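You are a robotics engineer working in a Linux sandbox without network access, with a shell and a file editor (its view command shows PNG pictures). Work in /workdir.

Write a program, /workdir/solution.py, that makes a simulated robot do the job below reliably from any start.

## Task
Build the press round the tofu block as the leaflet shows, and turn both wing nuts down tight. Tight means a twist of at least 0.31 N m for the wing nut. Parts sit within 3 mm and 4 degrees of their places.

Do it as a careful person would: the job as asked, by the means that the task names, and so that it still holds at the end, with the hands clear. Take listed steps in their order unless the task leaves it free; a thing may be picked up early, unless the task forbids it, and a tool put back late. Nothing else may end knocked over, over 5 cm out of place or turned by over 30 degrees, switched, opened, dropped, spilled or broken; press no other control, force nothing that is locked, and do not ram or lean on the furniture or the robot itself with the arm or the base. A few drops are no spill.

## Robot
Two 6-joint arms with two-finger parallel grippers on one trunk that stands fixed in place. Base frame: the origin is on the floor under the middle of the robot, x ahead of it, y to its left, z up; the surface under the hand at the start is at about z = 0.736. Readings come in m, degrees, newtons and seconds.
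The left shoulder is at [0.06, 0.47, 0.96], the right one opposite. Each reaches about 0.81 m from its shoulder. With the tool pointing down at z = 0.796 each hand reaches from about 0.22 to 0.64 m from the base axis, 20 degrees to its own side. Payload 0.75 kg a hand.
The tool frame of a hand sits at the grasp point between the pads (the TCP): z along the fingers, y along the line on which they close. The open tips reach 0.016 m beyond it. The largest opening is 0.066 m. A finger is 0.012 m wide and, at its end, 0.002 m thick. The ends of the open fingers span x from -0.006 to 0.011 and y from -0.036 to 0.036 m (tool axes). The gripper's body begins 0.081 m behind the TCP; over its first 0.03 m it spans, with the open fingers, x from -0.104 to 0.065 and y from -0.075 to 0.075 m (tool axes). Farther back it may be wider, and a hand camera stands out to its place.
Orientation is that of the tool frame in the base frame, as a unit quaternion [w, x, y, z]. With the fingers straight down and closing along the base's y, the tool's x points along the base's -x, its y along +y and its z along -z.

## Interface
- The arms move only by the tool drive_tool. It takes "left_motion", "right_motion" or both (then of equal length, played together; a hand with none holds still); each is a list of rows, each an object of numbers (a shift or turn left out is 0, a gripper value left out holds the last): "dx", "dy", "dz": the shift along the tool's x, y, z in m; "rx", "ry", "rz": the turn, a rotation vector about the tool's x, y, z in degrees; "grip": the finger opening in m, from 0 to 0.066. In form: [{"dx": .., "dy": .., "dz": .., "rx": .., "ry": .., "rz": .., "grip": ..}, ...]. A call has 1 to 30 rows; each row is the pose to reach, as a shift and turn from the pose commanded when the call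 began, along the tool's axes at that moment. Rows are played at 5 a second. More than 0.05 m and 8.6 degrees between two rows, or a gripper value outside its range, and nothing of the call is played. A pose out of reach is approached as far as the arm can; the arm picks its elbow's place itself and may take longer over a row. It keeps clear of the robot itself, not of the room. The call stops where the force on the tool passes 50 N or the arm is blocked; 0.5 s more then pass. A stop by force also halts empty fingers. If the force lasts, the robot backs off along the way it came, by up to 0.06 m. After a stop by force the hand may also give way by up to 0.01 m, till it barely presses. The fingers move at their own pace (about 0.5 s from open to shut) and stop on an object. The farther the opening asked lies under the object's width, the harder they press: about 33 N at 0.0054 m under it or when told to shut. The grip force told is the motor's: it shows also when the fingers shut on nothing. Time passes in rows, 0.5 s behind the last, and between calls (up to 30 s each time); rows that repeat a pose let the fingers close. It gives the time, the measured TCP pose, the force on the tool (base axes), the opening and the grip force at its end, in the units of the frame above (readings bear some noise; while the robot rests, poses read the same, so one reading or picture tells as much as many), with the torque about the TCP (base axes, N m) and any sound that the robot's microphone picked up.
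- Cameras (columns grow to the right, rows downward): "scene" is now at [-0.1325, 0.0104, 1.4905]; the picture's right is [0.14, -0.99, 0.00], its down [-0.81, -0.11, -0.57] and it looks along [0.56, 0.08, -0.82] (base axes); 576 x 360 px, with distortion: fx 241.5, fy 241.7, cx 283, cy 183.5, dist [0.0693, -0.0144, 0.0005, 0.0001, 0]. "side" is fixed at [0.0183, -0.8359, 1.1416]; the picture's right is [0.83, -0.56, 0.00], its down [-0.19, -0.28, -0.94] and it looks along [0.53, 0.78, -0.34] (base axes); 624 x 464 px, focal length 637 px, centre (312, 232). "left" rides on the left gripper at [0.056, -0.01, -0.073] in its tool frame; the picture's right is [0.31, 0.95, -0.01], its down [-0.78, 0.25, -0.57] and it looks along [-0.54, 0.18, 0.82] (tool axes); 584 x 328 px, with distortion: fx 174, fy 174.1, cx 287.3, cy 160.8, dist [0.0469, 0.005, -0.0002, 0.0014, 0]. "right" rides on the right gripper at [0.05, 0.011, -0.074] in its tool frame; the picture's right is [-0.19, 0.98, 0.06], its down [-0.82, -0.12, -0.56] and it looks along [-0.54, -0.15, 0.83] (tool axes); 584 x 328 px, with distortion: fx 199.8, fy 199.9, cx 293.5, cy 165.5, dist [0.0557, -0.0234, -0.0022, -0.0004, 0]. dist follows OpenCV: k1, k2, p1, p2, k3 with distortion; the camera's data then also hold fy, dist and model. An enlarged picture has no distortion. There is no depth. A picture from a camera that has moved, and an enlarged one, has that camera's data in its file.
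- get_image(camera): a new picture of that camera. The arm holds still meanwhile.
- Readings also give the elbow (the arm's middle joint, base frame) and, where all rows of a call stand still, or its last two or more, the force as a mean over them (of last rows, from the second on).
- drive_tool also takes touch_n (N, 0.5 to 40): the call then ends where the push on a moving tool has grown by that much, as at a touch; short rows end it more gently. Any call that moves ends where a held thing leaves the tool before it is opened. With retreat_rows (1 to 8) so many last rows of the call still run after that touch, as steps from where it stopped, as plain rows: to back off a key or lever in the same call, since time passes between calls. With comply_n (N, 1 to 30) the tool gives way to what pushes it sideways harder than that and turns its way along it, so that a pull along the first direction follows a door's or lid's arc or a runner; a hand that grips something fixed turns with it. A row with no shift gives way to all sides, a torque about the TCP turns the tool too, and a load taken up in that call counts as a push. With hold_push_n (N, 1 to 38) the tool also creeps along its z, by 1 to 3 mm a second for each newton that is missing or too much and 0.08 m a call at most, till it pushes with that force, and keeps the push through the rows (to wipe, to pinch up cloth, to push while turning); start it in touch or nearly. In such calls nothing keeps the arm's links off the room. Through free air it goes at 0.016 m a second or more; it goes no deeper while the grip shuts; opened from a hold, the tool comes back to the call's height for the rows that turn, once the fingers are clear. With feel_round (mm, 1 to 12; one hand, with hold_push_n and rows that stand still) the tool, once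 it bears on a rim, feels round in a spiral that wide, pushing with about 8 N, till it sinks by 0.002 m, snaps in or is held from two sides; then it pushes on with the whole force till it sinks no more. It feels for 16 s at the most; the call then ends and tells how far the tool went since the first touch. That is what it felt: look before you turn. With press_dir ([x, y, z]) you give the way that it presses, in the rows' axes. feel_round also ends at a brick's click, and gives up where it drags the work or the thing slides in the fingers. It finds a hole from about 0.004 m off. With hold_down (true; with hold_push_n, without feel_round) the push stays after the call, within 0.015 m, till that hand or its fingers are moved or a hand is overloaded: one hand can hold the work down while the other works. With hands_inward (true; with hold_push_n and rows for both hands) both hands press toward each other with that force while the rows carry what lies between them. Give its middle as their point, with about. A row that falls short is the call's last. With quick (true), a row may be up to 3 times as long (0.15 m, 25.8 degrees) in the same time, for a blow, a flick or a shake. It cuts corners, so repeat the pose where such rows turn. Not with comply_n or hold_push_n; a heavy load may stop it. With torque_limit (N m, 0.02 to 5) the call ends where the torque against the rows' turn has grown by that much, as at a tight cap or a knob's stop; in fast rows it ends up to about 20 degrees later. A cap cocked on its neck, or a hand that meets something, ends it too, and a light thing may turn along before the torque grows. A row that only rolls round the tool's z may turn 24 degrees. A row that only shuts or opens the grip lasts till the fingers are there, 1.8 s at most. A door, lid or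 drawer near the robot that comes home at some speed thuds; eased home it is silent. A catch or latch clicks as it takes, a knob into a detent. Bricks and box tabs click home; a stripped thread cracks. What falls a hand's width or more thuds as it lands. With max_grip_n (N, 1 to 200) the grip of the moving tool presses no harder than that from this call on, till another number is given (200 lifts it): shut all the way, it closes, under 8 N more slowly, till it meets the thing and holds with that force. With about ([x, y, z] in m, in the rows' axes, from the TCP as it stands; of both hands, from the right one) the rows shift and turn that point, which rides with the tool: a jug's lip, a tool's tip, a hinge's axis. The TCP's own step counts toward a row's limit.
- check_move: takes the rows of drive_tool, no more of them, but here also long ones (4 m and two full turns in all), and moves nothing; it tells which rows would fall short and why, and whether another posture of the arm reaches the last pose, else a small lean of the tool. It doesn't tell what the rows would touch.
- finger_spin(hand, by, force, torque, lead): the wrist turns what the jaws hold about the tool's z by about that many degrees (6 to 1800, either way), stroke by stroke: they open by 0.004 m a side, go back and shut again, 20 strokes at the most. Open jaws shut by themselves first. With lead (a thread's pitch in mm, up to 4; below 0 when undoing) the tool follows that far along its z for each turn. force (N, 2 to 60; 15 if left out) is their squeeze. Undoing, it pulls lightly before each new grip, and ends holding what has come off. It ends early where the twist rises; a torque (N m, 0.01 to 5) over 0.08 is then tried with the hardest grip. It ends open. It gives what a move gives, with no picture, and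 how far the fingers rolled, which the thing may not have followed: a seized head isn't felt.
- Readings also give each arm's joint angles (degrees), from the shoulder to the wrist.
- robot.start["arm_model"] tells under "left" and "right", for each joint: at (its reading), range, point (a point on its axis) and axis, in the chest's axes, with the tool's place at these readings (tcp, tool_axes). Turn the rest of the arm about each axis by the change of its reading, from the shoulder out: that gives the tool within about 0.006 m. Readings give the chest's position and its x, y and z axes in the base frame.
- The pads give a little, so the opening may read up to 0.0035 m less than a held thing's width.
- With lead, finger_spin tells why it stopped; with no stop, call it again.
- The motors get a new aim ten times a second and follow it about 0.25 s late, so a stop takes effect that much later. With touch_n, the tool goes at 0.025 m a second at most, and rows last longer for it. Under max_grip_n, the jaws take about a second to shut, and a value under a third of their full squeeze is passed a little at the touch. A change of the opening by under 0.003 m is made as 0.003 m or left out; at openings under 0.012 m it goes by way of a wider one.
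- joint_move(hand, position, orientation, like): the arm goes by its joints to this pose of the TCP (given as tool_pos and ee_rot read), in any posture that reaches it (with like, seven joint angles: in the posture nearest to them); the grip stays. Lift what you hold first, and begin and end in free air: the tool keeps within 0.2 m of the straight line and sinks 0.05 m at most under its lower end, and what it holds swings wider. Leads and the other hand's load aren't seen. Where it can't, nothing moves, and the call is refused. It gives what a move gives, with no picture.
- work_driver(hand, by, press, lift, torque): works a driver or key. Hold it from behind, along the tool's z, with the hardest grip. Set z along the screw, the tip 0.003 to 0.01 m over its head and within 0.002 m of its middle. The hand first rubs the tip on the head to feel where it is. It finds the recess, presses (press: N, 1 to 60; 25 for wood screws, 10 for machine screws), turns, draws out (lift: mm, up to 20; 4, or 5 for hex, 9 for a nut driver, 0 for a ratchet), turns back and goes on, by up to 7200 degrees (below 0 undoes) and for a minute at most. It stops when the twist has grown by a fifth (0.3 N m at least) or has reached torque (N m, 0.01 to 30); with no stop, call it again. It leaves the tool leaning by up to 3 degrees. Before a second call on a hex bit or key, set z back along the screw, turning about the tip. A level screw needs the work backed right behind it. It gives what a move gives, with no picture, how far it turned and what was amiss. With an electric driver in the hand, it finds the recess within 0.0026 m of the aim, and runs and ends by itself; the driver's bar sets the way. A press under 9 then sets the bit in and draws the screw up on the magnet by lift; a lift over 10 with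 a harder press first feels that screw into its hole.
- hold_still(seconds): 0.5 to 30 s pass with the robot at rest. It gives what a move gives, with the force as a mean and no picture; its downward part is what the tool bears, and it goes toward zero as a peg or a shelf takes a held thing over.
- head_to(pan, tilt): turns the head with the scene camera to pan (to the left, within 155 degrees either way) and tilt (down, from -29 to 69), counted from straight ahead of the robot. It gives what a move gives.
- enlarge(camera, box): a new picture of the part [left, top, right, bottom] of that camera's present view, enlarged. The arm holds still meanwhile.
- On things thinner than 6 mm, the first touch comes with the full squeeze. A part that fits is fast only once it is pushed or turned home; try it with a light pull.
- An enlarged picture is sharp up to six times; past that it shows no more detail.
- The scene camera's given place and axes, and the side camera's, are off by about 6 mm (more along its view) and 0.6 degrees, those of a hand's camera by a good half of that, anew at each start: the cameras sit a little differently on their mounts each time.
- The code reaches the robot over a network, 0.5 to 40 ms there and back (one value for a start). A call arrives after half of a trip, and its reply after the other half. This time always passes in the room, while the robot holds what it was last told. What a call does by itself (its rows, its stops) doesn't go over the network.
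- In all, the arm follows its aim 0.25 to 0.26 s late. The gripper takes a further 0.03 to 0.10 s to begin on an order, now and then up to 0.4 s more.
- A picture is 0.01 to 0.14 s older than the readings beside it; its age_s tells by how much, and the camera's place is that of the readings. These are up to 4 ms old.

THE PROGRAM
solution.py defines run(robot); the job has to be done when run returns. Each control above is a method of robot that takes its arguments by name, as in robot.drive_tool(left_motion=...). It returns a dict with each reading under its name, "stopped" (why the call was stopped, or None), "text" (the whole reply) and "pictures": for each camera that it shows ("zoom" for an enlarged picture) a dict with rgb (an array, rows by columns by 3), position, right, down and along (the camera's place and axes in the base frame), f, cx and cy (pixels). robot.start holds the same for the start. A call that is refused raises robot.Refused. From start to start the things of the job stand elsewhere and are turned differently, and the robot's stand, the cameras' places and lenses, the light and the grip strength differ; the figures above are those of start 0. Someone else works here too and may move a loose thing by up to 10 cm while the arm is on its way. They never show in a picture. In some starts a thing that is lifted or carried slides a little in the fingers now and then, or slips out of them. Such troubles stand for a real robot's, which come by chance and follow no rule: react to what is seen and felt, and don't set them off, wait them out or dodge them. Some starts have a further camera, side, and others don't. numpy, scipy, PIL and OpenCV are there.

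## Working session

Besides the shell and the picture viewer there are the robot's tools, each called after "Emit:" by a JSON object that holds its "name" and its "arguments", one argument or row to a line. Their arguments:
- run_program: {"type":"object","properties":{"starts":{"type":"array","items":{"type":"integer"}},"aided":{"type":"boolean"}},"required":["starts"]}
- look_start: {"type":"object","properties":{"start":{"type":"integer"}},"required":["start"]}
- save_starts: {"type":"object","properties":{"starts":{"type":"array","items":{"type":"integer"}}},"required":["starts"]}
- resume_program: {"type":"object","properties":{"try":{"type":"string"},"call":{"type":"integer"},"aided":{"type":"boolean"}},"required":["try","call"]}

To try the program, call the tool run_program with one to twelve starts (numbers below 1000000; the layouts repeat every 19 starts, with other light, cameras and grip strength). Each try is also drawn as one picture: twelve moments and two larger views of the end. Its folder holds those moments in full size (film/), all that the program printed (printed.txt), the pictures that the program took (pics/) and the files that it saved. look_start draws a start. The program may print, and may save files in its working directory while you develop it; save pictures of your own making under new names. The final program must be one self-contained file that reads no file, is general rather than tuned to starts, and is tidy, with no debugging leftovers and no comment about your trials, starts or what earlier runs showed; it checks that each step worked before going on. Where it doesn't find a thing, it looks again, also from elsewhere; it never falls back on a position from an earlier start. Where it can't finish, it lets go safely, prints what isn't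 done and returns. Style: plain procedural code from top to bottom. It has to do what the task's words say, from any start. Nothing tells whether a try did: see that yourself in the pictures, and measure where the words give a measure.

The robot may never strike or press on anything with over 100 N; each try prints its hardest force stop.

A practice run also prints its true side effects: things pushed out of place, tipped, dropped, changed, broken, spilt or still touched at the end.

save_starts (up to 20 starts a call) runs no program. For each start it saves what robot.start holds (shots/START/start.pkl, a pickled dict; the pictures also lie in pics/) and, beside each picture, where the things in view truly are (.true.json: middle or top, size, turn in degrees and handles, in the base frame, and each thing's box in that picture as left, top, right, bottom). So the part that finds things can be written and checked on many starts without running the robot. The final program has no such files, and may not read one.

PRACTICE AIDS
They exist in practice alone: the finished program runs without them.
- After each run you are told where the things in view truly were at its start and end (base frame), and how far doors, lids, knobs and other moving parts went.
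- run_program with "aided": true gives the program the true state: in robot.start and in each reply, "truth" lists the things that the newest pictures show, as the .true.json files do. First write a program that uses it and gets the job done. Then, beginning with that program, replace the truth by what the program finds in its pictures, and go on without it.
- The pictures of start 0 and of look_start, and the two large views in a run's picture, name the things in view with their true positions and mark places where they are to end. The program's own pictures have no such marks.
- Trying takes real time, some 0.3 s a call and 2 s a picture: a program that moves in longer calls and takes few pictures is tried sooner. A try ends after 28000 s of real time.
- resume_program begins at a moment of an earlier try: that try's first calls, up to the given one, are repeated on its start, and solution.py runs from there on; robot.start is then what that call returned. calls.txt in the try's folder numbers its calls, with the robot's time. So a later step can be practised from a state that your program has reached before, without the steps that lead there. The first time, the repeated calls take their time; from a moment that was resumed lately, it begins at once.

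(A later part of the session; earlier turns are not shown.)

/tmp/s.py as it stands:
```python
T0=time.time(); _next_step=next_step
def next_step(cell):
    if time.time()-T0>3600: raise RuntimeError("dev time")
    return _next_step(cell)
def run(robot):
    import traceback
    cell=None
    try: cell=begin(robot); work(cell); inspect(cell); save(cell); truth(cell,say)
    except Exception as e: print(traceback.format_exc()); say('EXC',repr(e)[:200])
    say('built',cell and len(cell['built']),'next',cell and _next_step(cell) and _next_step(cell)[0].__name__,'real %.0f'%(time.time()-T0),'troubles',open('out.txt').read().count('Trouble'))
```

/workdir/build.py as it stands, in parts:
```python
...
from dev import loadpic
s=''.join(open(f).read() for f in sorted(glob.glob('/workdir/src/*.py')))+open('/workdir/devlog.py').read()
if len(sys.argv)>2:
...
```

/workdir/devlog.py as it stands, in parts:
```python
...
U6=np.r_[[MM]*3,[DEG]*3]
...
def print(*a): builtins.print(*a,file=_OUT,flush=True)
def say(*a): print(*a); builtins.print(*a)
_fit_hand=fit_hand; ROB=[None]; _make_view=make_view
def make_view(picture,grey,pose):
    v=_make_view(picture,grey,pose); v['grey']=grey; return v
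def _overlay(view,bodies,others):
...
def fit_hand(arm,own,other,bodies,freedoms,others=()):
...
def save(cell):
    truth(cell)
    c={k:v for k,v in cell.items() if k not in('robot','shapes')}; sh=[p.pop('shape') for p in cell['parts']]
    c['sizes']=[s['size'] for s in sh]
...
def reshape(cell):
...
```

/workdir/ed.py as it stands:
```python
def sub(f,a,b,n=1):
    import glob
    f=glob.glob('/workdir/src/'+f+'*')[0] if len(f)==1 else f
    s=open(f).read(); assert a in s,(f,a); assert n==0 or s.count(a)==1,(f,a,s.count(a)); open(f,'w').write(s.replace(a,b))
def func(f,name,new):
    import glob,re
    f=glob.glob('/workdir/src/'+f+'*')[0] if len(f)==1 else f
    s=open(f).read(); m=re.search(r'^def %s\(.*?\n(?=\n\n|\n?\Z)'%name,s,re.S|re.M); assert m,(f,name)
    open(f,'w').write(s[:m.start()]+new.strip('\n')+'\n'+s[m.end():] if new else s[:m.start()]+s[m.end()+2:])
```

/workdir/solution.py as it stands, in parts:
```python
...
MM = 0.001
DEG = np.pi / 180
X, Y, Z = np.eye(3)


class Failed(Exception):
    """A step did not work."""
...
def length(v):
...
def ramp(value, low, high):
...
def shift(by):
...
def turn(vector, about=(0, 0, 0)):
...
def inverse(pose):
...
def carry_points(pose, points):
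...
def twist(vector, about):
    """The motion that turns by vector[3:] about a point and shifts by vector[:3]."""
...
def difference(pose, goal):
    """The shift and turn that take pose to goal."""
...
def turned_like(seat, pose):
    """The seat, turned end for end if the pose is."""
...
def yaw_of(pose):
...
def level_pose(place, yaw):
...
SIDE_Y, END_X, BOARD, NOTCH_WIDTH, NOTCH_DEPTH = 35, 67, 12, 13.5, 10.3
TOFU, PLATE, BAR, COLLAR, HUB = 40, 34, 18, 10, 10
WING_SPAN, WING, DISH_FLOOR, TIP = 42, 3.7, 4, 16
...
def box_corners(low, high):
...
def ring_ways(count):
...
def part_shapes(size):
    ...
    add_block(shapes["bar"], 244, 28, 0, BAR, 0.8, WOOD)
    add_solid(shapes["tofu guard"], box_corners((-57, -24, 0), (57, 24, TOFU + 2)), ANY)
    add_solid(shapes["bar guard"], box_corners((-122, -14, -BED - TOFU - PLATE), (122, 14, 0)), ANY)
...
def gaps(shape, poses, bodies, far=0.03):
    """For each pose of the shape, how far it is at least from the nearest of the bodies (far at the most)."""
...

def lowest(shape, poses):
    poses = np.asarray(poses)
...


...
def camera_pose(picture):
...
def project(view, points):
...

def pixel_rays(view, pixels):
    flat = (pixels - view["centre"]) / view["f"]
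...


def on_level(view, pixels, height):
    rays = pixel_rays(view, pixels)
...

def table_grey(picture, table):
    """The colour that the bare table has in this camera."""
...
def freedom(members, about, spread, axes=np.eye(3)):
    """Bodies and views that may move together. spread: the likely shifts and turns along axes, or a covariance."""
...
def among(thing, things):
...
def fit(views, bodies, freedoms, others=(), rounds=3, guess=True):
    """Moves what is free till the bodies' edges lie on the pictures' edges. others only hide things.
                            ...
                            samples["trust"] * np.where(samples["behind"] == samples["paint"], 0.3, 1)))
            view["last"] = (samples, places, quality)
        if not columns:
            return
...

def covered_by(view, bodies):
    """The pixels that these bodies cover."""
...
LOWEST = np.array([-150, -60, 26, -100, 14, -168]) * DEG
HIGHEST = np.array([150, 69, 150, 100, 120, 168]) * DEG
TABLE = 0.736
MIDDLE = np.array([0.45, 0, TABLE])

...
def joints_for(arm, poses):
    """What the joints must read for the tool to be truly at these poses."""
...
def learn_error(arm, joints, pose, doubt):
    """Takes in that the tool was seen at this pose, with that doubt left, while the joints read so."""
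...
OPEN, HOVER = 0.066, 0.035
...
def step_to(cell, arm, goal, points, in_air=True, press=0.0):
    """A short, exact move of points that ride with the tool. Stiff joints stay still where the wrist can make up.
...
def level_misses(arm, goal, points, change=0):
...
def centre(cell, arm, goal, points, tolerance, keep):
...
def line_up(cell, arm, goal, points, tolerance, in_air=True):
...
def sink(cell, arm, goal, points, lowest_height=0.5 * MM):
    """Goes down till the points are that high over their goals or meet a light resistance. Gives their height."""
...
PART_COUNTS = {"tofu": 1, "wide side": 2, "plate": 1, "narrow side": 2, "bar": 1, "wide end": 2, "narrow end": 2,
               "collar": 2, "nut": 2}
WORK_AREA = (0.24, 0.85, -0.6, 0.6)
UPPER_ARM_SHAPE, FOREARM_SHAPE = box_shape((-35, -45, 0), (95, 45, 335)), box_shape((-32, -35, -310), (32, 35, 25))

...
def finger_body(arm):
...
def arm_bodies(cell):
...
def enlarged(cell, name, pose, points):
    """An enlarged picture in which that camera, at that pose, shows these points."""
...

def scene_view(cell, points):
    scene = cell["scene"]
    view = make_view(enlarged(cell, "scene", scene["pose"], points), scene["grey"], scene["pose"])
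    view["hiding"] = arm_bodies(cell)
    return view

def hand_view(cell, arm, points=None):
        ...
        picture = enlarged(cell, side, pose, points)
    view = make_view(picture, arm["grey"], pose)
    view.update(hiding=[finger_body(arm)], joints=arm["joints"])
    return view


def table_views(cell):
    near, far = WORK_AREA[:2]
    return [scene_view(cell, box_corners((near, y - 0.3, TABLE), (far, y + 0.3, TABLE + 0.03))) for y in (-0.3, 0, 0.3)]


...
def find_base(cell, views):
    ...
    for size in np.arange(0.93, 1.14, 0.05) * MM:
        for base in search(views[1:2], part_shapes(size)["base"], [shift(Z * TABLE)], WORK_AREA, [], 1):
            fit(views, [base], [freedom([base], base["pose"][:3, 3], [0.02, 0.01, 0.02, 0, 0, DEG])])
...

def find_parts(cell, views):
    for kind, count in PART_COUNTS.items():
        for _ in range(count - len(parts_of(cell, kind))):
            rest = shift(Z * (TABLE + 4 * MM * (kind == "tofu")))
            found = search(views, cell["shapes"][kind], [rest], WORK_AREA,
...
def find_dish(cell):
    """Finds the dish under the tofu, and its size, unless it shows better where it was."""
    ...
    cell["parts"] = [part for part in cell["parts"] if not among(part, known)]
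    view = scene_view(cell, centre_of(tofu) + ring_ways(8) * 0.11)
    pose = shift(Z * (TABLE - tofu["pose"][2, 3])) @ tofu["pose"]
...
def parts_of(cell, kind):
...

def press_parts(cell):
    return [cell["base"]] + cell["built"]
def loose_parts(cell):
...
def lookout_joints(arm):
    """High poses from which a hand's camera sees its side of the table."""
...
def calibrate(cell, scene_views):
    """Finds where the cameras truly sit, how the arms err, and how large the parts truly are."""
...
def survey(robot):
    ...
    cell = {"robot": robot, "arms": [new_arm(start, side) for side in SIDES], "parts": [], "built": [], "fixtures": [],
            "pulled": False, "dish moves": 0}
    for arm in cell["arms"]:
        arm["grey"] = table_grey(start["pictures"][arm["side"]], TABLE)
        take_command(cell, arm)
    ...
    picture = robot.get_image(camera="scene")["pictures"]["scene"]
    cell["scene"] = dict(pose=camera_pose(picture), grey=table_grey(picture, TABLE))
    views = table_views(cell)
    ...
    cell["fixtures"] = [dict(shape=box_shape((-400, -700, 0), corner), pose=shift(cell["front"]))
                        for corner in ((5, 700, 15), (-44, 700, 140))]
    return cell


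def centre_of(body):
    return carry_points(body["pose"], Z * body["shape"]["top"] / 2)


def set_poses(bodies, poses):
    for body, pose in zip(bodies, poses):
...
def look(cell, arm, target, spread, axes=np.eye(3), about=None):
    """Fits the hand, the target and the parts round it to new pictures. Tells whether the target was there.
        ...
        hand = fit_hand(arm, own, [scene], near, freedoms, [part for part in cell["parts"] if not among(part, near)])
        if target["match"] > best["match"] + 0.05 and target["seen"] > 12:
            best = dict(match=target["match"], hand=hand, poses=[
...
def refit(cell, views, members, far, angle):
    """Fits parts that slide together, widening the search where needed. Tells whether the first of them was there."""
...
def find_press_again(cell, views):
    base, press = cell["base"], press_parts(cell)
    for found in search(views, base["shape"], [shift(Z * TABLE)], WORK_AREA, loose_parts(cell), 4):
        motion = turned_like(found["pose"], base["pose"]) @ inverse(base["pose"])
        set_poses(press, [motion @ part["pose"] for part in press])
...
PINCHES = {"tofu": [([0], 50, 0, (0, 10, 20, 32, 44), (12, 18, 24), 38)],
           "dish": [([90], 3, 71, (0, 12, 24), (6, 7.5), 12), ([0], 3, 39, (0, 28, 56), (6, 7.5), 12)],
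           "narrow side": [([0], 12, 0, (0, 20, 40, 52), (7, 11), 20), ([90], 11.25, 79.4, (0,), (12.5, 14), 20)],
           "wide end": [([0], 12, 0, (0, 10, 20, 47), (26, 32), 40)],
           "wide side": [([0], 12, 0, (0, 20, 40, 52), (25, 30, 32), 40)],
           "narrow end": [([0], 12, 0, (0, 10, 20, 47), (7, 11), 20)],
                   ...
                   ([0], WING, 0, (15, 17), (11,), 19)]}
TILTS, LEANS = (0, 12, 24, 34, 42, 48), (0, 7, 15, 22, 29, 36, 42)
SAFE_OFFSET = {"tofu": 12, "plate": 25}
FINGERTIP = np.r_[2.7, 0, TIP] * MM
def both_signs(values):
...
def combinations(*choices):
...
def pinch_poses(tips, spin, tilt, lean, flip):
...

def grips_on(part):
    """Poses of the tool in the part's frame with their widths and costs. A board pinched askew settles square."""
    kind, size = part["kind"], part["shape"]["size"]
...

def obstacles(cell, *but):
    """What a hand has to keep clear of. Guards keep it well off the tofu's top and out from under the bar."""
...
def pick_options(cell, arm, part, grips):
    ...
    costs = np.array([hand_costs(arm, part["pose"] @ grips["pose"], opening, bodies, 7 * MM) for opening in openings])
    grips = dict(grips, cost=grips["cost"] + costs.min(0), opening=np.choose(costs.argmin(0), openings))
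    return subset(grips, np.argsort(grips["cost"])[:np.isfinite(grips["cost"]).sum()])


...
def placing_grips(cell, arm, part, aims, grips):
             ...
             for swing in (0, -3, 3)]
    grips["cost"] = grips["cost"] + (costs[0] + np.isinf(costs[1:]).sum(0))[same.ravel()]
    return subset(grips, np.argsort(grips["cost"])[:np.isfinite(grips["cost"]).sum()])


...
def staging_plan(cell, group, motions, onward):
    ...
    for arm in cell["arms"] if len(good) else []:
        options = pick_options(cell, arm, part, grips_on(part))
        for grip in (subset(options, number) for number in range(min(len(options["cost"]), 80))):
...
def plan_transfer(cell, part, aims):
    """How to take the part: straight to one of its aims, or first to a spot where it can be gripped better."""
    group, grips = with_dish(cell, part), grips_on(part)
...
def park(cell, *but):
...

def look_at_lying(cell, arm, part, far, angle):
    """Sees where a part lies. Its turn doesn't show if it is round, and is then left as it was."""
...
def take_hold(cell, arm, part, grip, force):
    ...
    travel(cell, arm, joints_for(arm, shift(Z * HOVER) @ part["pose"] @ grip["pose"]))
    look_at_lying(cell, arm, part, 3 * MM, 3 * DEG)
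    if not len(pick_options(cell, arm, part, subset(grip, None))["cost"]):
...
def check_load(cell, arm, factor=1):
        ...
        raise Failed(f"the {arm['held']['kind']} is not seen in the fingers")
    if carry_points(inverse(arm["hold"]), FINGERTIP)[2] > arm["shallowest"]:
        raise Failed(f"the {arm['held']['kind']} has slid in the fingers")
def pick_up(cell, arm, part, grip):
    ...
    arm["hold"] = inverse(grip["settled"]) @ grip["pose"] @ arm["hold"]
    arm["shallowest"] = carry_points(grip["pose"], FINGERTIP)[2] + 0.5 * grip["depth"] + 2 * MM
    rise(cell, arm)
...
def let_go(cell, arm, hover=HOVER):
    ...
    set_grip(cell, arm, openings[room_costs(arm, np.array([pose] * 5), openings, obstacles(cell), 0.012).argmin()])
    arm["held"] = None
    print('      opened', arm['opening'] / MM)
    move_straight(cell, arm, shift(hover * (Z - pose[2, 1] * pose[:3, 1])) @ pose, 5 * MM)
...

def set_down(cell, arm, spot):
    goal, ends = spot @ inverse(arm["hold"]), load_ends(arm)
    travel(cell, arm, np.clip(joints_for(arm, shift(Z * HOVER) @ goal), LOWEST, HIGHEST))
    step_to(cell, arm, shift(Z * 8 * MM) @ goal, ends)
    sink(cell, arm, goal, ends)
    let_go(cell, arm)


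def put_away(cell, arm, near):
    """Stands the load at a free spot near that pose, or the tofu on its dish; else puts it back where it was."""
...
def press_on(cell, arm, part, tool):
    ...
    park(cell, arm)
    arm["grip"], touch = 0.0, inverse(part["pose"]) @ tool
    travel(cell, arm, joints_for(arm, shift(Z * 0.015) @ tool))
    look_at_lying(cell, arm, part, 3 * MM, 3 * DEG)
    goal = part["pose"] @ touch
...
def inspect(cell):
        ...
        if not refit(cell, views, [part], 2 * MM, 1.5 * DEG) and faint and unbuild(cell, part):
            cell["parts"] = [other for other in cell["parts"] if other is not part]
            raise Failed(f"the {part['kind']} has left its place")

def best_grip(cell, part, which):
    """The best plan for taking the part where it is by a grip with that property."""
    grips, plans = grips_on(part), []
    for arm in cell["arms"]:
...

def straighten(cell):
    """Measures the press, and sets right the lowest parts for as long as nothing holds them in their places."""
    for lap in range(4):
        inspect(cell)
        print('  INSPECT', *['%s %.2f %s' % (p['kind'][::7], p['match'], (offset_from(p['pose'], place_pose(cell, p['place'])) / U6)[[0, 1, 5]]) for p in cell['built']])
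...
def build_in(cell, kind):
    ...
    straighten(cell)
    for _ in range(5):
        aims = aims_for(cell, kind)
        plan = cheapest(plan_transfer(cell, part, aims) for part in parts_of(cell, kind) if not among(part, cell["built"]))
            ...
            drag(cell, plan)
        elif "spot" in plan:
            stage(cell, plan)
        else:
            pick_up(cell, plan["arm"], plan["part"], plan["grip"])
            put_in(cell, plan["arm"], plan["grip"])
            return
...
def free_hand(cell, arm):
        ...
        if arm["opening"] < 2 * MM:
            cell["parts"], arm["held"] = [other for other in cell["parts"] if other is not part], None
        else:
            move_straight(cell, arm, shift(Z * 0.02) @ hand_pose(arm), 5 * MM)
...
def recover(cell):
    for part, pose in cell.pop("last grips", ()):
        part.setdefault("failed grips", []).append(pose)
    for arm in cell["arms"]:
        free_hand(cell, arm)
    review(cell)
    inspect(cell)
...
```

```bash
cd /workdir && cp -r src /tmp/src_028 && cat > /tmp/e.py <<'E'
from ed import *
sub('a','X, Y, Z = np.eye(3)\n','X, Y, Z = np.eye(3)\nTABLE = 0.736\n')
sub('e','TABLE = 0.736\n','')
func('c','pixel_rays','')
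func('c','on_level','''
def table_pixels(view):
    """Which pixels look towards the middle of the table."""
    flat = (np.indices(view["valid"].shape[::-1]).T - view["centre"]) / view["f"]
    rays, eye = flat @ view["pose"][:3, :2].T + view["pose"][:3, 2], view["pose"][:3, 3]
    spots = eye + rays * (TABLE - eye[2]) / np.minimum(rays[..., 2:], -1e-3)
    return view["valid"] & (abs(spots[..., 0] - 0.48) < 0.22) & (abs(spots[..., 1]) < 0.5)


def covered_by(view, bodies):
    """The pixels that these bodies cover."""
    mask = np.zeros(view["valid"].shape, np.uint8)
    for body in bodies:
        for solid in body["shape"]["solids"]:
            pixels, depth = project(view, carry_points(body["pose"], solid["corners"]))
            if (depth > 0.005).sum() > 2:
                cv2.fillConvexPoly(mask, cv2.convexHull(pixels[depth > 0.005].round().astype(np.int32)), 1)
    return cv2.dilate(mask, np.ones((3, 3), np.uint8)) > 0


def undistorted(picture, pose):
    """The colours of a picture without its lens distortion, and the view that they belong to."""
    rgb = picture["rgb"].astype(np.float32)
    f, cx, cy = picture["f"], picture["cx"], picture["cy"]
    valid = np.ones(rgb.shape[:2], np.uint8)
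    if np.any(picture.get("dist", 0)):
        lens, ideal = (np.array([[f, 0, cx], [0, fy, cy], [0, 0, 1.0]]) for fy in (picture["fy"], f))
        maps = cv2.initUndistortRectifyMap(lens, np.array(picture["dist"], float), None, ideal, valid.shape[::-1],
                                           cv2.CV_32FC1)
        rgb = cv2.remap(rgb, *maps, cv2.INTER_CUBIC, borderMode=cv2.BORDER_REPLICATE).clip(0)
        valid = cv2.remap(valid, *maps, cv2.INTER_NEAREST)
    valid = cv2.erode(valid, np.ones((7, 7), np.uint8), borderValue=0)
    return rgb, dict(pose=pose, f=f, centre=np.array([cx, cy]) - 0.5, valid=valid > 0)
''')
func('d','covered_by','')
func('c','table_grey','''
def table_grey(picture):
    """The colour that the bare table has in this camera."""
    rgb, view = undistorted(picture, camera_pose(picture))
    colours = cv2.blur(rgb, (3, 3))[table_pixels(view)] + 1
    colours = colours[colours.sum(1) > 0.6 * np.percentile(colours.sum(1), 70)]
    tints = np.log(colours[:, 0] / colours[:, 2])
    return np.median(colours[tints < np.percentile(tints, 20) + 0.12], 0)


def colour_cast(rgb, view, known):
    """The tint that is left on the bare table, since a camera balances each picture anew."""
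    bare = cv2.blur(rgb, (3, 3))[table_pixels(view) & ~covered_by(view, known)][::7] + 0.01
    tints = bare / bare.mean(1, keepdims=True)
    tints = tints[abs(tints - 1).max(1) < 0.12]
    return np.median(tints, 0) if len(tints) > 1000 else 1
''')
func('c','make_view','''
def make_view(picture, grey, pose, hiding, parts):
    """A picture with maps of how well each pixel suits each paint. hiding are the robot's own bodies in it."""
    rgb, view = undistorted(picture, pose)
    rgb = rgb / grey
    rgb /= colour_cast(rgb, view, hiding + parts)
    red, green, blue = cv2.split(rgb)
    light = 0.3 * red + 0.55 * green + 0.15 * blue
    tones = cv2.merge([light, 0.7 * (red - blue), 1.2 * (green - (red + blue) / 2)])
    red, green, blue = cv2.split(cv2.GaussianBlur(rgb, (0, 0), 0.8))
    warmth = (red - blue) / (red + 0.05)
    wood = ramp(warmth, 0.2, 0.33)
    white = np.maximum(ramp(warmth, 0.04, 0.1) * ramp(red, 0.7, 1.1), ramp(light, 1.25, 1.5)) * ramp(warmth, 0.42, 0.3)
    leaf = ramp((green - red) / (green + 0.08), 0.1, 0.25) * ramp((green - blue) / (green + 0.08), -0.03, 0.04)
    plain = 1 - np.maximum(np.maximum(wood, leaf), 0.6 * white)
    cool, black = ramp(warmth, 0.02, -0.06), ramp(red, 0.95, 0.6) * (1 - wood)
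    paints = np.stack([plain, wood, white, leaf, cool, black, np.full_like(red, 0.8)], -1)
    return dict(view, tones=tones, paints=paints, hiding=hiding)
''')
sub('c','            view["last"] = (samples, places, quality)\n','')
func('g','scene_view','''
def scene_view(cell, points):
    pose = cell["scene"]["pose"]
    return make_view(enlarged(cell, "scene", pose, points), cell["scene"]["grey"], pose, arm_bodies(cell), cell["parts"])
''')
sub('g','''    view = make_view(picture, arm["grey"], pose)
    view.update(hiding=[finger_body(arm)], joints=arm["joints"])
    return view
''','''    return dict(make_view(picture, arm["grey"], pose, [finger_body(arm)], cell["parts"]), joints=arm["joints"])
''')
sub('g','table_grey(start["pictures"][arm["side"]], TABLE)','table_grey(start["pictures"][arm["side"]])')
sub('g','table_grey(picture, TABLE)','table_grey(picture)')
sub('g','''        if target["match"] > best["match"] + 0.05 and target["seen"] > 12:''','''        if target["seen"] > 12 and target["match"] > best["match"] + (0.05 if factor == 1 else 0.03 + 5 / target["seen"]):''')
sub('/workdir/devlog.py','''def make_view(picture,grey,pose):
    v=_make_view(picture,grey,pose); v['grey']=grey; return v''','''def make_view(picture,grey,pose,*a):
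    v=_make_view(picture,grey,pose,*a); v['rgb']=undistorted(picture,pose)[0].clip(0,255).astype(np.uint8); return v''')
sub('b','box_corners((-57, -24, 0), (57, 24, TOFU + 2))','box_corners((-57, -26, TOFU - 8), (57, 26, TOFU + 1.5))')
func('k','settle','''
def press_view(cell):
    return scene_view(cell, carry_points(cell["base"]["pose"], 1.1 * cell["base"]["shape"]["corners"]))


def check_seat(cell, arm, part):
    """Checks that the part sits down in its place. Where the hand's camera doubts that, the head's one decides."""
    seen = look(cell, arm, part, np.r_[[1.5 * MM] * 3, 2 * DEG, DEG, DEG], part["pose"][:3, :3])
    seat = turned_like(place_pose(cell, part["place"]), part["pose"])
    offset = difference(seat, part["pose"])
    print('   PLACED', part["kind"], offset / U6)
    if seen and carry_points(part["pose"], part_ends(part))[:, 2].max() < seat[2, 3] + 3 * MM and length(offset[:3]) < 0.015:
        part["pose"] = twist(offset * [1, 1, 0, 0, 0, 1], seat[:3, 3]) @ seat
        return
    park(cell)
    doubted, part["pose"] = part["pose"], seat
    if not refit(cell, [press_view(cell)], [part], MM, DEG) or part["match"] < 0.85 or astray(cell, part) > 2.5 * MM:
        part["pose"] = doubted
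        raise Failed(f"the {part['kind']} does not sit down in its place")


def settle(cell, arm, place):
    """Slides the load, which rests on its seat, exactly into its place and lets go."""
    part = arm["held"]
    if part["kind"] in TOLERANCES and see_load(cell, arm):
        goal = turned_like(place_pose(cell, place), part["pose"]) @ inverse(arm["hold"])
        if abs(level_misses(arm, goal, load_ends(arm))).max() > 3.5 * MM:
            step_to(cell, arm, goal, load_ends(arm), False)
        centre(cell, arm, goal, load_ends(arm), 0.45 * TOLERANCES[part["kind"]], 1)
    let_go(cell, arm, 0.055)
    part["place"] = place
    check_seat(cell, arm, part)
''')
sub('k','''    base, press = cell["base"], press_parts(cell)
    views = [scene_view(cell, carry_points(base["pose"], 1.1 * base["shape"]["corners"]))]
''','''    views, press = [press_view(cell)], press_parts(cell)
''')
E
PYTHONPATH=$PYTHONPATH:/workdir python /tmp/e.py && python build.py /tmp/s.py && python lint.py solution.py; grep -n "table_grey\|make_view" *.py | grep -v solution | cut -c1-80 | head
```

```text
UNDEFINED STATE in begin
devlog.py:26:_fit_hand=fit_hand; ROB=[None]; _make_view=make_view
devlog.py:27:def make_view(picture,grey,pose,*a):
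devlog.py:28:    v=_make_view(picture,grey,pose,*a); v['rgb']=undistorted(pictur
t1.py:9:grey=table_grey(loadpic(fs[0]),0.736)
t1.py:10:views=[make_view(p,grey,camera_pose(p)) for p in map(loadpic,fs[1:])]
t11.py:8:    ps=[loadpic(f) for cam,n,f,r,i in P if n=='enlarge']; grey=table_gr
t11.py:9:    sv=[make_view(p,grey,camera_pose(p)) for p in ps[1:]]
t13.py:22:    ps=[loadpic(f) for cam,n,f,r,i in P if n=='enlarge']; grey=table_g
t13.py:23:    sv=[make_view(p,grey,camera_pose(p)) for p in ps[1:]]
t14.py:6:    v=make_view(loadpic(f),arm['grey'],hand_pose(arm)@arm['mount']); v.
```

```bash
cd /workdir && cat > src/d_search.py <<'E'
# ---------------------------------------------------------------- searching for parts

NEAR, FAR, ASIDE = 0.24, 0.85, 0.6


def values_at(view, image, points):
    pixels = (project(view, points)[0] + 0.5).clip(0, np.array(image.shape[::-1]) - 1).astype(int)
    return image[pixels[..., 1], pixels[..., 0]]


def changes(view, earlier):
    """How surely each pixel has changed since an earlier view of the same camera."""
    scale = view["f"] / earlier["f"]
    zoom = np.c_[scale * np.eye(2), view["centre"] - scale * earlier["centre"]]
    before = cv2.warpAffine(earlier["tones"], zoom, view["valid"].shape[::-1])
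    shared = before[..., 0] > 0.1
    if shared.sum() < 1000:
        return 0
    rest = view["tones"] - before * np.median(view["tones"][shared, 0] / before[shared, 0])
    rest = cv2.GaussianBlur(rest - np.median(rest[shared], 0), (0, 0), 1.5)
    return shared * ramp(np.linalg.norm(rest, axis=2) / (before[..., 0] + 0.3), 0.05, 0.12)


def colour_maps(view, shape, known):
    """Where the view shows the shape's paint though no known body explains it, and where it does so or may hide it."""
    paint = shape["paint"][0]
    explained = covered_by(view, [body for body in known if body["shape"]["paint"][0] == paint])
    clear = view["valid"] & ~covered_by(view, view["hiding"])
    fresh = view["paints"][..., paint] * clear * (1 - explained * (1 - view.get("changed", 0)))
    return fresh, np.maximum(fresh, 0.55 * (covered_by(view, known) | ~clear))


def outline_of(shape):
    """Points just inside and just outside the shape's edges, and the faces that meet there."""
    bisector = shape["face1"] + shape["face2"]
    usable = np.flatnonzero(bisector.any(1) & (shape["paint"] == shape["paint"][0]) & (shape["trust"] == 1))
    some = np.random.default_rng(0).permutation(usable)[:140]
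    step = np.clip(shape["span"] / 8, 2 * MM, 4 * MM)
    edge = shape["core"][some] + shape["radius"][some, None] * bisector[some]
    return dict(inner=edge - 0.5 * step * bisector[some], outer=edge + 0.8 * step * bisector[some], step=step,
                face1=shape["face1"][some], face2=shape["face2"][some])


def outline_scores(view, fresh, possible, outline, poses):
    """How well the outline suits the colours in the view, for each of these poses."""
    axes = poses[:, :3, :3]
    inside, outside = (outline[name] @ axes.swapaxes(1, 2) + poses[:, None, :3, 3] for name in ("inner", "outer"))
    sight = (inside - view["pose"][:3, 3]) @ axes
    rim = (sight * outline["face1"]).sum(2) * (sight * outline["face2"]).sum(2) < 0
    suits = values_at(view, possible, inside) * (1 - 0.7 * values_at(view, fresh, outside))
    return (suits * rim).sum(1) / (rim.sum(1) + 1)


def lying_poses(shape, states):
    """Poses from rows of: x and y of the shape's middle, its height over the table, its turn, pitch and roll."""
    poses = np.tile(np.eye(4), (len(states), 1, 1))
    poses[:, :3, :3] = Rotation.from_euler("ZYX", states[:, 3:]).as_matrix()
    poses = poses @ shift(-Z * shape["top"] / 2)
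    poses[:, :3, 3] += np.c_[states[:, :2], TABLE + states[:, 2].clip(0) - lowest(shape, poses)]
    return poses


def level_guesses(view, shape, height, roll, known):
    """Scores and poses in which the shape, so high over the table and rolled so, would suit the view."""
    outline, (fresh, possible) = outline_of(shape), colour_maps(view, shape, known)
    step = outline["step"]
    places = np.mgrid[NEAR:FAR:step, -ASIDE:ASIDE:step, 0:1].reshape(3, -1).T
    yaws = np.arange(0, 2 * np.pi if roll else np.pi, step / shape["span"])
    rests = lying_poses(shape, np.array([(0, 0, height, yaw, 0, roll) for yaw in yaws]))
    middle = carry_points(rests[0], outline["inner"].mean(0))
    places = places[values_at(view, cv2.dilate(fresh, np.ones((15, 15), np.uint8)), places + middle * Z) > 0.4]
    guesses = []
    for rest in rests:
        cover = values_at(view, possible, places[:, None] + carry_points(rest, outline["inner"][:14])).mean(1)
        best = np.argsort(-cover)[:min(400, (cover > 0.45).sum())]
        poses = np.tile(rest, (len(best), 1, 1))
        poses[:, :3, 3] += places[best]
        scores = outline_scores(view, fresh, possible, outline, poses)
        guesses += [(scores[i], poses[i]) for i in np.argsort(-scores)[:12] if scores[i] > 0.35]
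    return guesses


def tumbled_guesses(views, shape, middle, known):
    """Scores and poses of any slant near that point, improved by random steps till they suit all the views."""
    random, outline = np.random.default_rng(0), outline_of(shape)
    maps = [colour_maps(view, shape, known) for view in views]
    up = views[0]["pose"][:3, 3] - middle
    places = (random.normal(middle, 0.25 * shape["span"], (6000, 3)) * [1, 1, 0]
              + np.outer(0.1 * random.random(6000) ** 3, up / up[2]))
    states = np.c_[places, random.uniform(0, 2 * np.pi, 6000), np.zeros(6000),
                   random.choice([0, 90, 90, 125, 180], 6000) * DEG].reshape(100, 60, 6)
    scale = np.r_[1, 1, 1, 1 / shape["span"], 1 / shape["span"], 1 / shape["top"]]
    for spread in np.geomspace(1.5, 0.2, 30) * outline["step"]:
        poses = lying_poses(shape, states.reshape(-1, 6))
        scores = np.mean([outline_scores(view, fresh, (fresh + possible) / 2, outline, poses)
                          for view, (fresh, possible) in zip(views, maps)], 0).reshape(100, -1)
        best = states[np.arange(100), scores.argmax(1)]
        states = best[:, None] + random.normal(0, spread * scale, (100, 10, 6)) * (np.arange(10) > 0)[:, None]
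    return list(zip(scores.max(1), lying_poses(shape, best)))


def same_place(pose, other, radius):
    turned = np.sqrt(max(0, 1 - (pose[:3, 0] @ other[:3, 0]) ** 2)) + length(pose[:3, 2] - other[:3, 2])
    return length(pose[:3, 3] - other[:3, 3]) + turned * radius < 0.1 * radius + 9 * MM


def fitted_guesses(views, shape, guesses, known, tries, tumbled=False):
    """Bodies fitted to the views from the best guesses that differ, the likeliest first."""
    spread = np.r_[3, 3, 3 * tumbled, np.r_[tumbled / shape["top"], np.r_[tumbled, 1] / shape["span"]] * 4] * MM
    tried, found = [], []
    for score, pose in sorted(guesses, key=lambda guess: -guess[0]):
        if len(tried) < tries and not any(same_place(pose, other, shape["span"]) for other in tried):
            tried.append(pose)
            body = dict(shape=shape, pose=pose)
            fit(views, [body], [freedom([body], centre_of(body), spread, pose[:3, :3])], known)
            body["merit"] = 0.75 * body["match"] + 0.25 * score
            found.append(body)
    return sorted(found, key=lambda body: -body["merit"])


def search(views, shape, height, known, tries):
    """The bodies of this shape that the views seem to show standing so high over the table, the likeliest first."""
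    guesses = [guess for view in views for guess in level_guesses(view, shape, height, 0, known)]
    return fitted_guesses(views, shape, guesses, known, tries)


E
cat > /tmp/e.py <<'E'
from ed import *
func('g','centre_of','')
sub('b','''def lowest(shape, poses):''','''def centre_of(body):
    return carry_points(body["pose"], Z * body["shape"]["top"] / 2)


def lowest(shape, poses):''')
sub('g','WORK_AREA = (0.24, 0.85, -0.6, 0.6)\n','REVERSIBLE = ("tofu", "wide side", "wide end", "bar", "collar")\n')
func('g','table_views','''
def table_views(cell):
    return [scene_view(cell, box_corners((NEAR, y - 0.3, TABLE), (FAR, y + 0.3, TABLE + 0.03))) for y in (-0.3, 0, 0.3)]
''')
sub('g','search(views[1:2], part_shapes(size)["base"], [shift(Z * TABLE)], WORK_AREA, [], 1)','search(views[1:2], part_shapes(size)["base"], 0, [], 1)')
sub('g','search(views, base["shape"], [shift(Z * TABLE)], WORK_AREA, loose_parts(cell), 4)','search(views, base["shape"], 0, loose_parts(cell), 4)')
func('g','find_parts','''
def missing_kinds(cell):
    return [kind for kind, count in PART_COUNTS.items() for _ in range(count - len(parts_of(cell, kind)))]


def find_standing_parts(cell, views):
    for kind in missing_kinds(cell):
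        found = search(views, cell["shapes"][kind], DISH_FLOOR * MM * (kind == "tofu"), cell["parts"], 6)
        if found and found[0]["match"] > 0.86:
            cell["parts"].append(dict(found[0], kind=kind))
        if cell["fixtures"] or not found or found[0]["match"] < 0.9: print('  search', kind, [('%.2f' % f['match'], (f['pose'][:3, 3] / MM).round()) for f in found[:2]])
''')
sub('g','''    find_parts(cell, views)
    calibrate(cell, views)
    find_dish(cell)
''','''    find_standing_parts(cell, views)
    calibrate(cell, views)
''')
sub('g','''                        for corner in ((5, 700, 15), (-44, 700, 140))]
    return cell
''','''                        for corner in ((5, 700, 15), (-44, 700, 140))]
    review(cell)
    return cell
''')
func('g','review','''
def lookout_views(cell, arm, points=None):
    """Views of the table, or of these points, from the arm's high poses."""
    park(cell, arm)
    arm["grip"], views = OPEN, []
    for joints in lookout_joints(arm):
        travel(cell, arm, joints)
        view = hand_view(cell, arm)
        tool, doubt = fit_hand(arm, [view], [], cell["parts"], [])
        if view["match"] > 0.7:
            learn_error(arm, arm["joints"], tool, doubt)
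        views.append(hand_view(cell, arm, points))
    return views


def with_changes(cell, view):
    return dict(view, changed=changes(view, cell["press view"])) if "press view" in cell else view


def likely_spots(cell, shape, views):
    """The two points on the table where the views most seem to show this shape, standing or lying."""
    guesses = [guess for view in views for roll in (0, 90 * DEG)
               for guess in level_guesses(view, shape, 0, roll, cell["parts"])]
    spots = []
    for _, pose in sorted(guesses, key=lambda guess: -guess[0]):
        spot = centre_of(dict(shape=shape, pose=pose))
        if all(length(spot - other) > shape["span"] + 0.02 for other in spots):
            spots.append(spot)
    return spots[:2]


def find_near(cell, kind, spot):
    """Looks at that spot from several sides for a part that may lie anyhow. Tells whether it was there."""
    shape = cell["shapes"][kind]
    frame = spot + ring_ways(8) * (shape["span"] + 0.05)
    park(cell)
    views = [with_changes(cell, scene_view(cell, frame))]
    views += lookout_views(cell, cell["arms"][int(spot[1] < 0)], frame)
    guesses = tumbled_guesses(views, shape, spot, cell["parts"])
    for part in fitted_guesses(views, shape, guesses, cell["parts"], 8, True):
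        print('  near', kind, '%.2f/%d' % (part["match"], part["seen"]), (centre_of(part) - Z * TABLE) / MM, Rotation.from_matrix(part["pose"][:3, :3]).as_euler('ZYX') / DEG, *['%.2f' % v['match'] for v in views])
        if part["match"] > 0.75 and gaps(shape, [part["pose"]], cell["parts"])[0] > -4 * MM:
            if kind in REVERSIBLE and part["pose"][2, 2] < 0:
                part["pose"] = part["pose"] @ turn(X * np.pi, Z * shape["top"] / 2)
            standing = level_pose(np.r_[centre_of(part)[:2], TABLE], yaw_of(part["pose"]))
            if abs(carry_points(standing - part["pose"], shape["corners"])).max() < 2 * MM:
                part["pose"] = standing
            cell["parts"].append(dict(part, kind=kind))
            return True
    return False


def find_lost(cell, kind):
    """Looks for a part with the head's camera, and then with each hand's."""
    for arm in [None] + cell["arms"]:
        park(cell)
        views = lookout_views(cell, arm) if arm else [with_changes(cell, view) for view in table_views(cell)]
        if any(find_near(cell, kind, spot) for spot in likely_spots(cell, cell["shapes"][kind], views)):
            break
    park(cell)


def review(cell):
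    """Looks over the table with the arms away, and finds again whatever is not where it was thought to be."""
    park(cell)
    views, press = table_views(cell), press_parts(cell)
    if not refit(cell, views, press, 2 * MM, 1.5 * DEG):
        find_press_again(cell, views)
    loose = loose_parts(cell)
    before = [part["pose"] for part in loose]
    cell["parts"] = press + [part for part in loose_parts(cell)
                             if refit(cell, views, [part], 3 * MM, 3 * DEG) or part["kind"] == "dish"]
    print('  review', *['%s %.2f %s%s' % (p['kind'], p['match'], (difference(b, p['pose']) / U6)[[0, 1, 5]], '' if among(p, cell['parts']) else ' LOST') for p, b in zip(loose, before) if p['match'] < .88 or length(difference(b, p['pose'])[:3]) > 1.5 * MM])
    dish_known = parts_of(cell, "tofu") and parts_of(cell, "dish")
    find_standing_parts(cell, views)
    for kind in missing_kinds(cell):
        find_lost(cell, kind)
    if parts_of(cell, "tofu") and not dish_known:
        find_dish(cell)
''')

# planning
sub('h','''TILTS, LEANS =''','''# Ways to pinch a part that has fallen over, from any side: closing line, width, and x, y and z of the middle.
FALLEN_PINCHES = {"tofu": [(Y, 50, (0,), 0, (20,)), (Z, 40, (0,), 10, (20,))],
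                  "narrow side": [(X, 11.25, (79.4,), 0, (15, 16.5)), (Y, 12, (0, 40), 0, (10,)),
                                  (Z, 20, (0, 40), 0, (10,))],
                  "wide end": [(X, 11.25, (47.4,), 0, (3.5, 5, 35, 36.5)), (Y, 12, (0, 20), 0, (10, 30)),
                               (Z, 40, (0, 20), 0, (20,))],
                  "wide side": [(X, 11.25, (79.4,), 0, (3.5, 5, 35, 36.5)), (Y, 12, (0, 40), 0, (10, 30)),
                                (Z, 40, (0, 40), 0, (20,))],
                  "narrow end": [(Y, 12, (20,), 0, (10,)), (Z, 20, (18,), 0, (10,))],
                  "plate": [(Y, 55, (0, 20), 0, (6,)), (Y, 24, (0, 20), 0, (23,)), (Z, 12, (0, 20), 19, (6,))],
                  "bar": [(Y, 28, (0, 45), 0, (9,)), (Z, 18, (0, 45), 5, (9,))],
                  "collar": [(X, 21, (0,), 0, (5,)), (Z, 10, (0,), 0, (5,))],
                  "nut": [(X, WING_SPAN, (0,), 0, (11.5, 14))]}
# By how many degrees a part may lean when it is let go, and still come to stand.
RIGHTING = {"tofu": 46, "narrow side": 12, "wide end": 7, "wide side": 7, "narrow end": 12, "plate": 55, "bar": 50,
            "collar": 50, "nut": 38}
TILTS, LEANS =''')
func('h','grips_on','''
def fallen(part):
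    return part["pose"][2, 2] < 0.9


def slant_costs(tools):
    slant = np.arccos(np.clip(-tools[..., 2, 2], -1, 1)) / DEG
    return np.where(slant < 52, 0.3 * (slant / 45) ** 2 + 2 * ramp(slant, 40, 52) ** 2, np.inf)


def upright_grips(part, spins, width, aside, places, heights, top):
    """Grips from above on a standing part. A board that is pinched askew settles square."""
    kind, size, safe = part["kind"], part["shape"]["size"], SAFE_OFFSET.get(part["kind"], 45)
    side, place, tilt, lean, spin, height, flip = combinations(
        *(both_signs(values) for values in ((aside,), places, TILTS, LEANS if len(places) > 1 else (0,))),
        spins, heights, (0, 180))
    tips = Rotation.from_rotvec(np.outer(spin * DEG, Z)).apply(np.c_[place, side, height]) * size
    depth = top - height - width / 2 * abs(np.tan(lean * DEG)) * np.cos(tilt * DEG) + 5 * abs(np.sin(tilt * DEG))
    cost = (0.6 * (tilt / 45) ** 2 + (lean / 10) ** 2 + np.minimum((place / safe) ** 2, 1.5)
            + 0.05 * (height - heights[0]) + np.where(depth > 1, 6 * ramp(depth, 6, 1) ** 2, np.inf))
    balanced = (abs(place) < 1.2 * safe) & (kind != "dish") & ((lean == 0) | (kind != "tofu"))
    coaxial = shift(X * FINGERTIP * (width == WING_SPAN))
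    return dict(pose=pinch_poses(tips, spin, tilt, lean, flip) @ coaxial,
                settled=pinch_poses(tips, spin, tilt, lean * (width not in (BOARD, WING)), flip) @ coaxial,
                placing=(tilt == 0) & (width == WING_SPAN) if kind == "nut" else balanced & (abs(lean) < 10),
                balanced=balanced, width=width * size + 0 * cost, depth=depth * size, cost=cost)


def fallen_grips(part, line, width, places, aside, heights):
    size = part["shape"]["size"]
    *middle, tilt, beyond, flip = combinations(both_signs(places), both_signs([aside]), heights, range(0, 360, 5),
                                               (0, 2, 4), (0, 180))
    poses = turn(np.cross(Y, line) * 90 * DEG) @ pinch_poses(0, 0 * tilt, tilt, 0 * tilt, flip)
    poses[:, :3, 3] += (np.transpose(middle) + poses[:, :3, 2] * beyond[:, None]) * size
    cost = slant_costs(part["pose"] @ poses) + 0.1 * (4 - beyond) + abs(middle[0]) / 150
    return dict(pose=poses, settled=poses, placing=cost < 0, balanced=cost >= 0, width=np.full(len(cost), width * size),
                depth=np.full(len(cost), 0.01), cost=cost)


def grips_on(cell, part):
    """Poses of the tool in the part's frame, with their widths and costs. One that has failed before costs more."""
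    pinches, maker = (FALLEN_PINCHES, fallen_grips) if fallen(part) else (PINCHES, upright_grips)
    families = [maker(part, *pinch) for pinch in pinches[part["kind"]]]
    grips = {name: np.concatenate([family[name] for family in families]) for name in families[0]}
    return ranked(grips, sum(0.6 * (abs(grips["pose"] - pose).max((1, 2)) < 0.05)
                             for kind, pose in cell["failed grips"] if kind == part["kind"]))
''')
sub('h','''def obstacles(cell, *but):''','''def ranked(grips, extra):
    """The grips with that much more cost, the cheapest first and without those that can't be."""
    costs = grips["cost"] + extra
    return subset(dict(grips, cost=costs), np.argsort(costs)[:np.isfinite(costs).sum()])


def obstacles(cell, *but):''')
sub('h','''    grips = dict(grips, cost=grips["cost"] + costs.min(0), opening=np.choose(costs.argmin(0), openings))
    return subset(grips, np.argsort(grips["cost"])[:np.isfinite(grips["cost"]).sum()])
''','''    return ranked(dict(grips, opening=np.choose(costs.argmin(0), openings)), costs.min(0))
''')
sub('h','''    grips["cost"] = grips["cost"] + (costs[0] + np.isinf(costs[1:]).sum(0))[same.ravel()]
    return subset(grips, np.argsort(grips["cost"])[:np.isfinite(grips["cost"]).sum()])
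''','''    return ranked(grips, (costs[0] + np.isinf(costs[1:]).sum(0))[same.ravel()])


def rest_options(arm, part, tools, widths):
    """Ways to leave the part on the table, and what each costs with each grip. Under 10, it comes to stand.

    A narrow end that lies flat can only be stood up by way of its end; what is upside down is first tipped over.
    """
    kind, shares = part["kind"], np.linspace(0, 1, 5)
    rests = [(0, RIGHTING[kind] * share + over, 1.5 * share ** 2)
             for share in shares for over in {0, -180 * (kind in REVERSIBLE)}]
    rests += [(90, 0, 10)] * (kind == "narrow end") + [(0, 90, 20), (0, 125, 30), (0, 140, 30)]
    pitch, roll, cost = np.r_[rests, np.multiply(rests, [-1, -1, 1])].T
    poses = lying_poses(part["shape"], np.c_[np.zeros((len(cost), 4)), pitch, roll] * DEG)
    return poses, cost[:, None] + [slant_costs(pose @ tools) + room_costs(arm, pose @ tools, widths + 0.01, [], 7 * MM)
                                   for pose in poses]


def righting_grips(arm, part, grips):
    """The grips that bring a fallen part nearest to standing, the best first."""
    costs = rest_options(arm, part, grips["pose"], grips["width"])[1].min(0)
    costs -= (costs + room_costs(arm, part["pose"] @ grips["pose"], grips["width"] + 0.01, [part], MM)).min(initial=99)
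    return ranked(grips, np.where(costs < 6, costs.clip(0), np.inf))
''')
sub('h','pick_options(cell, arm, part, grips_on(part))','pick_options(cell, arm, part, grips_on(cell, part))')
sub('h','''grips_on(part)
    placings = [(arm, placing_grips(cell, arm, part, aims, grips)) for arm in cell["arms"]]''','''grips_on(cell, part)
    placings = [(arm, righting_grips(arm, part, grips) if fallen(part) else placing_grips(cell, arm, part, aims, grips))
                for arm in cell["arms"]]''')
sub('h','''    """How to take the part: straight to one of its aims, or first to a spot where it can be gripped better."""''','''    """How to take the part: to one of its aims or to stand it up, or first to a spot where it can be gripped better."""''')
sub('k','grips_on(part), []','grips_on(cell, part), []')
sub('g','''"pulled": False,''','''"failed grips": [], "pulled": False,''')

# steps
func('i','look_at_lying','''
def look_at_lying(cell, arm, part):
    """Sees where a part lies. Its turn doesn't show if it is round, and is then left as it was."""
    before, shape = dict(part), part["shape"]
    spread, axes = np.r_[3 * MM, 3 * MM, 0, 0, 0, 3 * DEG], part["pose"][:3, :3]
    if axes[2, 2] < 1 - 1e-9:
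        spread = np.r_[1, 1, 1, 1 / shape["top"], 1 / shape["span"], 1 / shape["span"]] * 1.5 * MM
    if not look(cell, arm, part, spread, axes):
        raise Failed(f"the {part['kind']} is not where it was")
    if part["kind"] == "collar":
        part["pose"] = part["pose"] @ turn(Z * yaw_of(inverse(part["pose"]) @ before["pose"]))
    if length(centre_of(part) - centre_of(before)) > 0.01:
        raise Failed(f"the {part['kind']} has been moved")
''')
sub('i','look_at_lying(cell, arm, part, 3 * MM, 3 * DEG)','look_at_lying(cell, arm, part)',0)
sub('i','''    if carry_points(inverse(arm["hold"]), FINGERTIP)[2] > arm["shallowest"]:''','''    if carry_points(arm["taken_from"] @ inverse(arm["hold"]), FINGERTIP)[2] > arm["shallowest"]:''')
sub('i','''carry_points(grip["pose"], FINGERTIP)[2] + 0.5''','''carry_points(part["pose"] @ grip["pose"], FINGERTIP)[2] + 0.5''')
func('i','set_down','''
def set_down(cell, arm, spot):
    travel(cell, arm, np.clip(joints_for(arm, shift(Z * HOVER) @ spot @ inverse(arm["hold"])), LOWEST, HIGHEST))
    see_load(cell, arm, 2)
    goal, ends = spot @ inverse(arm["hold"]), load_ends(arm)
    line_up(cell, arm, shift(Z * 8 * MM) @ goal, ends, 2 * MM)
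    sink(cell, arm, goal, ends, 0)
    let_go(cell, arm)
''')
func('i','put_away','''
def free_spot(cell, arm, near):
    """Where to leave the load near that pose, the tofu on its dish, and whether it comes to stand there."""
    part, tool, best = arm["held"], inverse(arm["hold"]), (np.inf, arm["taken_from"], False)
    rests, extras = rest_options(arm, part, tool[None], np.array([arm["opening"]]))
    for (extra, rest), yaw in itertools.product(sorted(zip(extras[:, 0], rests), key=lambda pair: pair[0]), (0, np.pi)):
        if extra + 2 < best[0]:
            part["pose"] = level_pose(np.r_[near[:2, 3], 0], yaw_of(near) + yaw) @ rest
            if part["kind"] == "tofu":
                spots = parts_of(cell, "dish")[0]["pose"] @ level_pose(Z * (DISH_FLOOR * MM - TABLE), yaw) @ rest[None]
            else:
                spots = free_motions(cell, [part]) @ part["pose"]
            costs = extra + hand_costs(arm, spots @ tool, arm["opening"] + 0.02, obstacles(cell, part), 7 * MM)
            costs += np.linalg.norm((spots - near)[:, :2, ::3], axis=1) @ [0.3, 3] * (10 if near[2, 2] > 0.9 else 1)
            best = min([best] + [(cost, spot, extra < 10) for cost, spot in zip(costs, spots)], key=lambda one: one[0])
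    print('   spot', best[0], best[2], (best[1][:3, 3] - Z * TABLE) / MM, Rotation.from_matrix(best[1][:3, :3]).as_euler('ZYX') / DEG)
    return best[1:]


def put_away(cell, arm, near):
    part = arm["held"]
    spot, stands = free_spot(cell, arm, near)
    set_down(cell, arm, spot)
    if stands:
        spot = level_pose(np.r_[spot[:2, 3], lowest(part["shape"], spot)], yaw_of(spot))
    part["pose"] = shift((centre_of(part) - centre_of(dict(part, pose=spot))) * [1, 1, 0]) @ spot
''')
sub('k','''        elif "spot" in plan:
            stage(cell, plan)
''','''        elif "spot" in plan:
            stage(cell, plan)
        elif fallen(plan["part"]):
            stage(cell, dict(plan, spot=plan["part"]["pose"], slide=False))
''')
sub('k','for _ in range(5):\n        aims','for _ in range(7):\n        aims')
sub('n','''    for part, pose in cell.pop("last grips", ()):
        part.setdefault("failed grips", []).append(pose)
    for arm in cell["arms"]:
        free_hand(cell, arm)
''','''    """Frees the hands and looks at everything anew. The part that was last handled is searched for afresh."""
    for arm in cell["arms"]:
        free_hand(cell, arm)
    for part, pose in cell.pop("last grips", ()):
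        cell["failed grips"].append((part["kind"], pose))
        if part["kind"] != "dish" and not among(part, cell["built"]):
            forget_part(cell, part)
''')
sub('n','''            cell["parts"], arm["held"] = [other for other in cell["parts"] if other is not part], None
''','''            arm["held"] = None
''')
sub('k','''            cell["parts"] = [other for other in cell["parts"] if other is not part]
''','''            forget_part(cell, part)
''')
sub('g','''def press_parts(cell):''','''def forget_part(cell, part):
    cell["parts"] = [other for other in cell["parts"] if other is not part]


def press_parts(cell):''')
sub('k','''    straighten(cell)
    for _ in range(7)''','''    straighten(cell)
    park(cell)
    cell["press view"] = press_view(cell)
    for _ in range(7)''')
sub('i','''    arm["grip"], touch = 0.0, inverse(part["pose"]) @ tool
''','''    arm["grip"], touch = 0.0, inverse(part["pose"]) @ tool
    cell["last grips"] = [(part, touch)]
''')
sub('/workdir/devlog.py',"not in('robot','shapes')}","not in('robot','shapes','press view')}")
E
PYTHONPATH=$PYTHONPATH:/workdir python /tmp/e.py && python build.py /tmp/s.py && python lint.py solution.py; ls runs/028_start38/cell* | head -5
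```

```text
UNDEFINED STATE in begin
shadows level_guesses {'roll'}
shadows steer {'changes'}
shadows likely_spots {'roll'}
shadows rest_options {'roll'}
runs/028_start38/cell032.pkl
runs/028_start38/cell051.pkl
runs/028_start38/cell111.pkl
runs/028_start38/cell1361.pkl
runs/028_start38/cell1365.pkl
```

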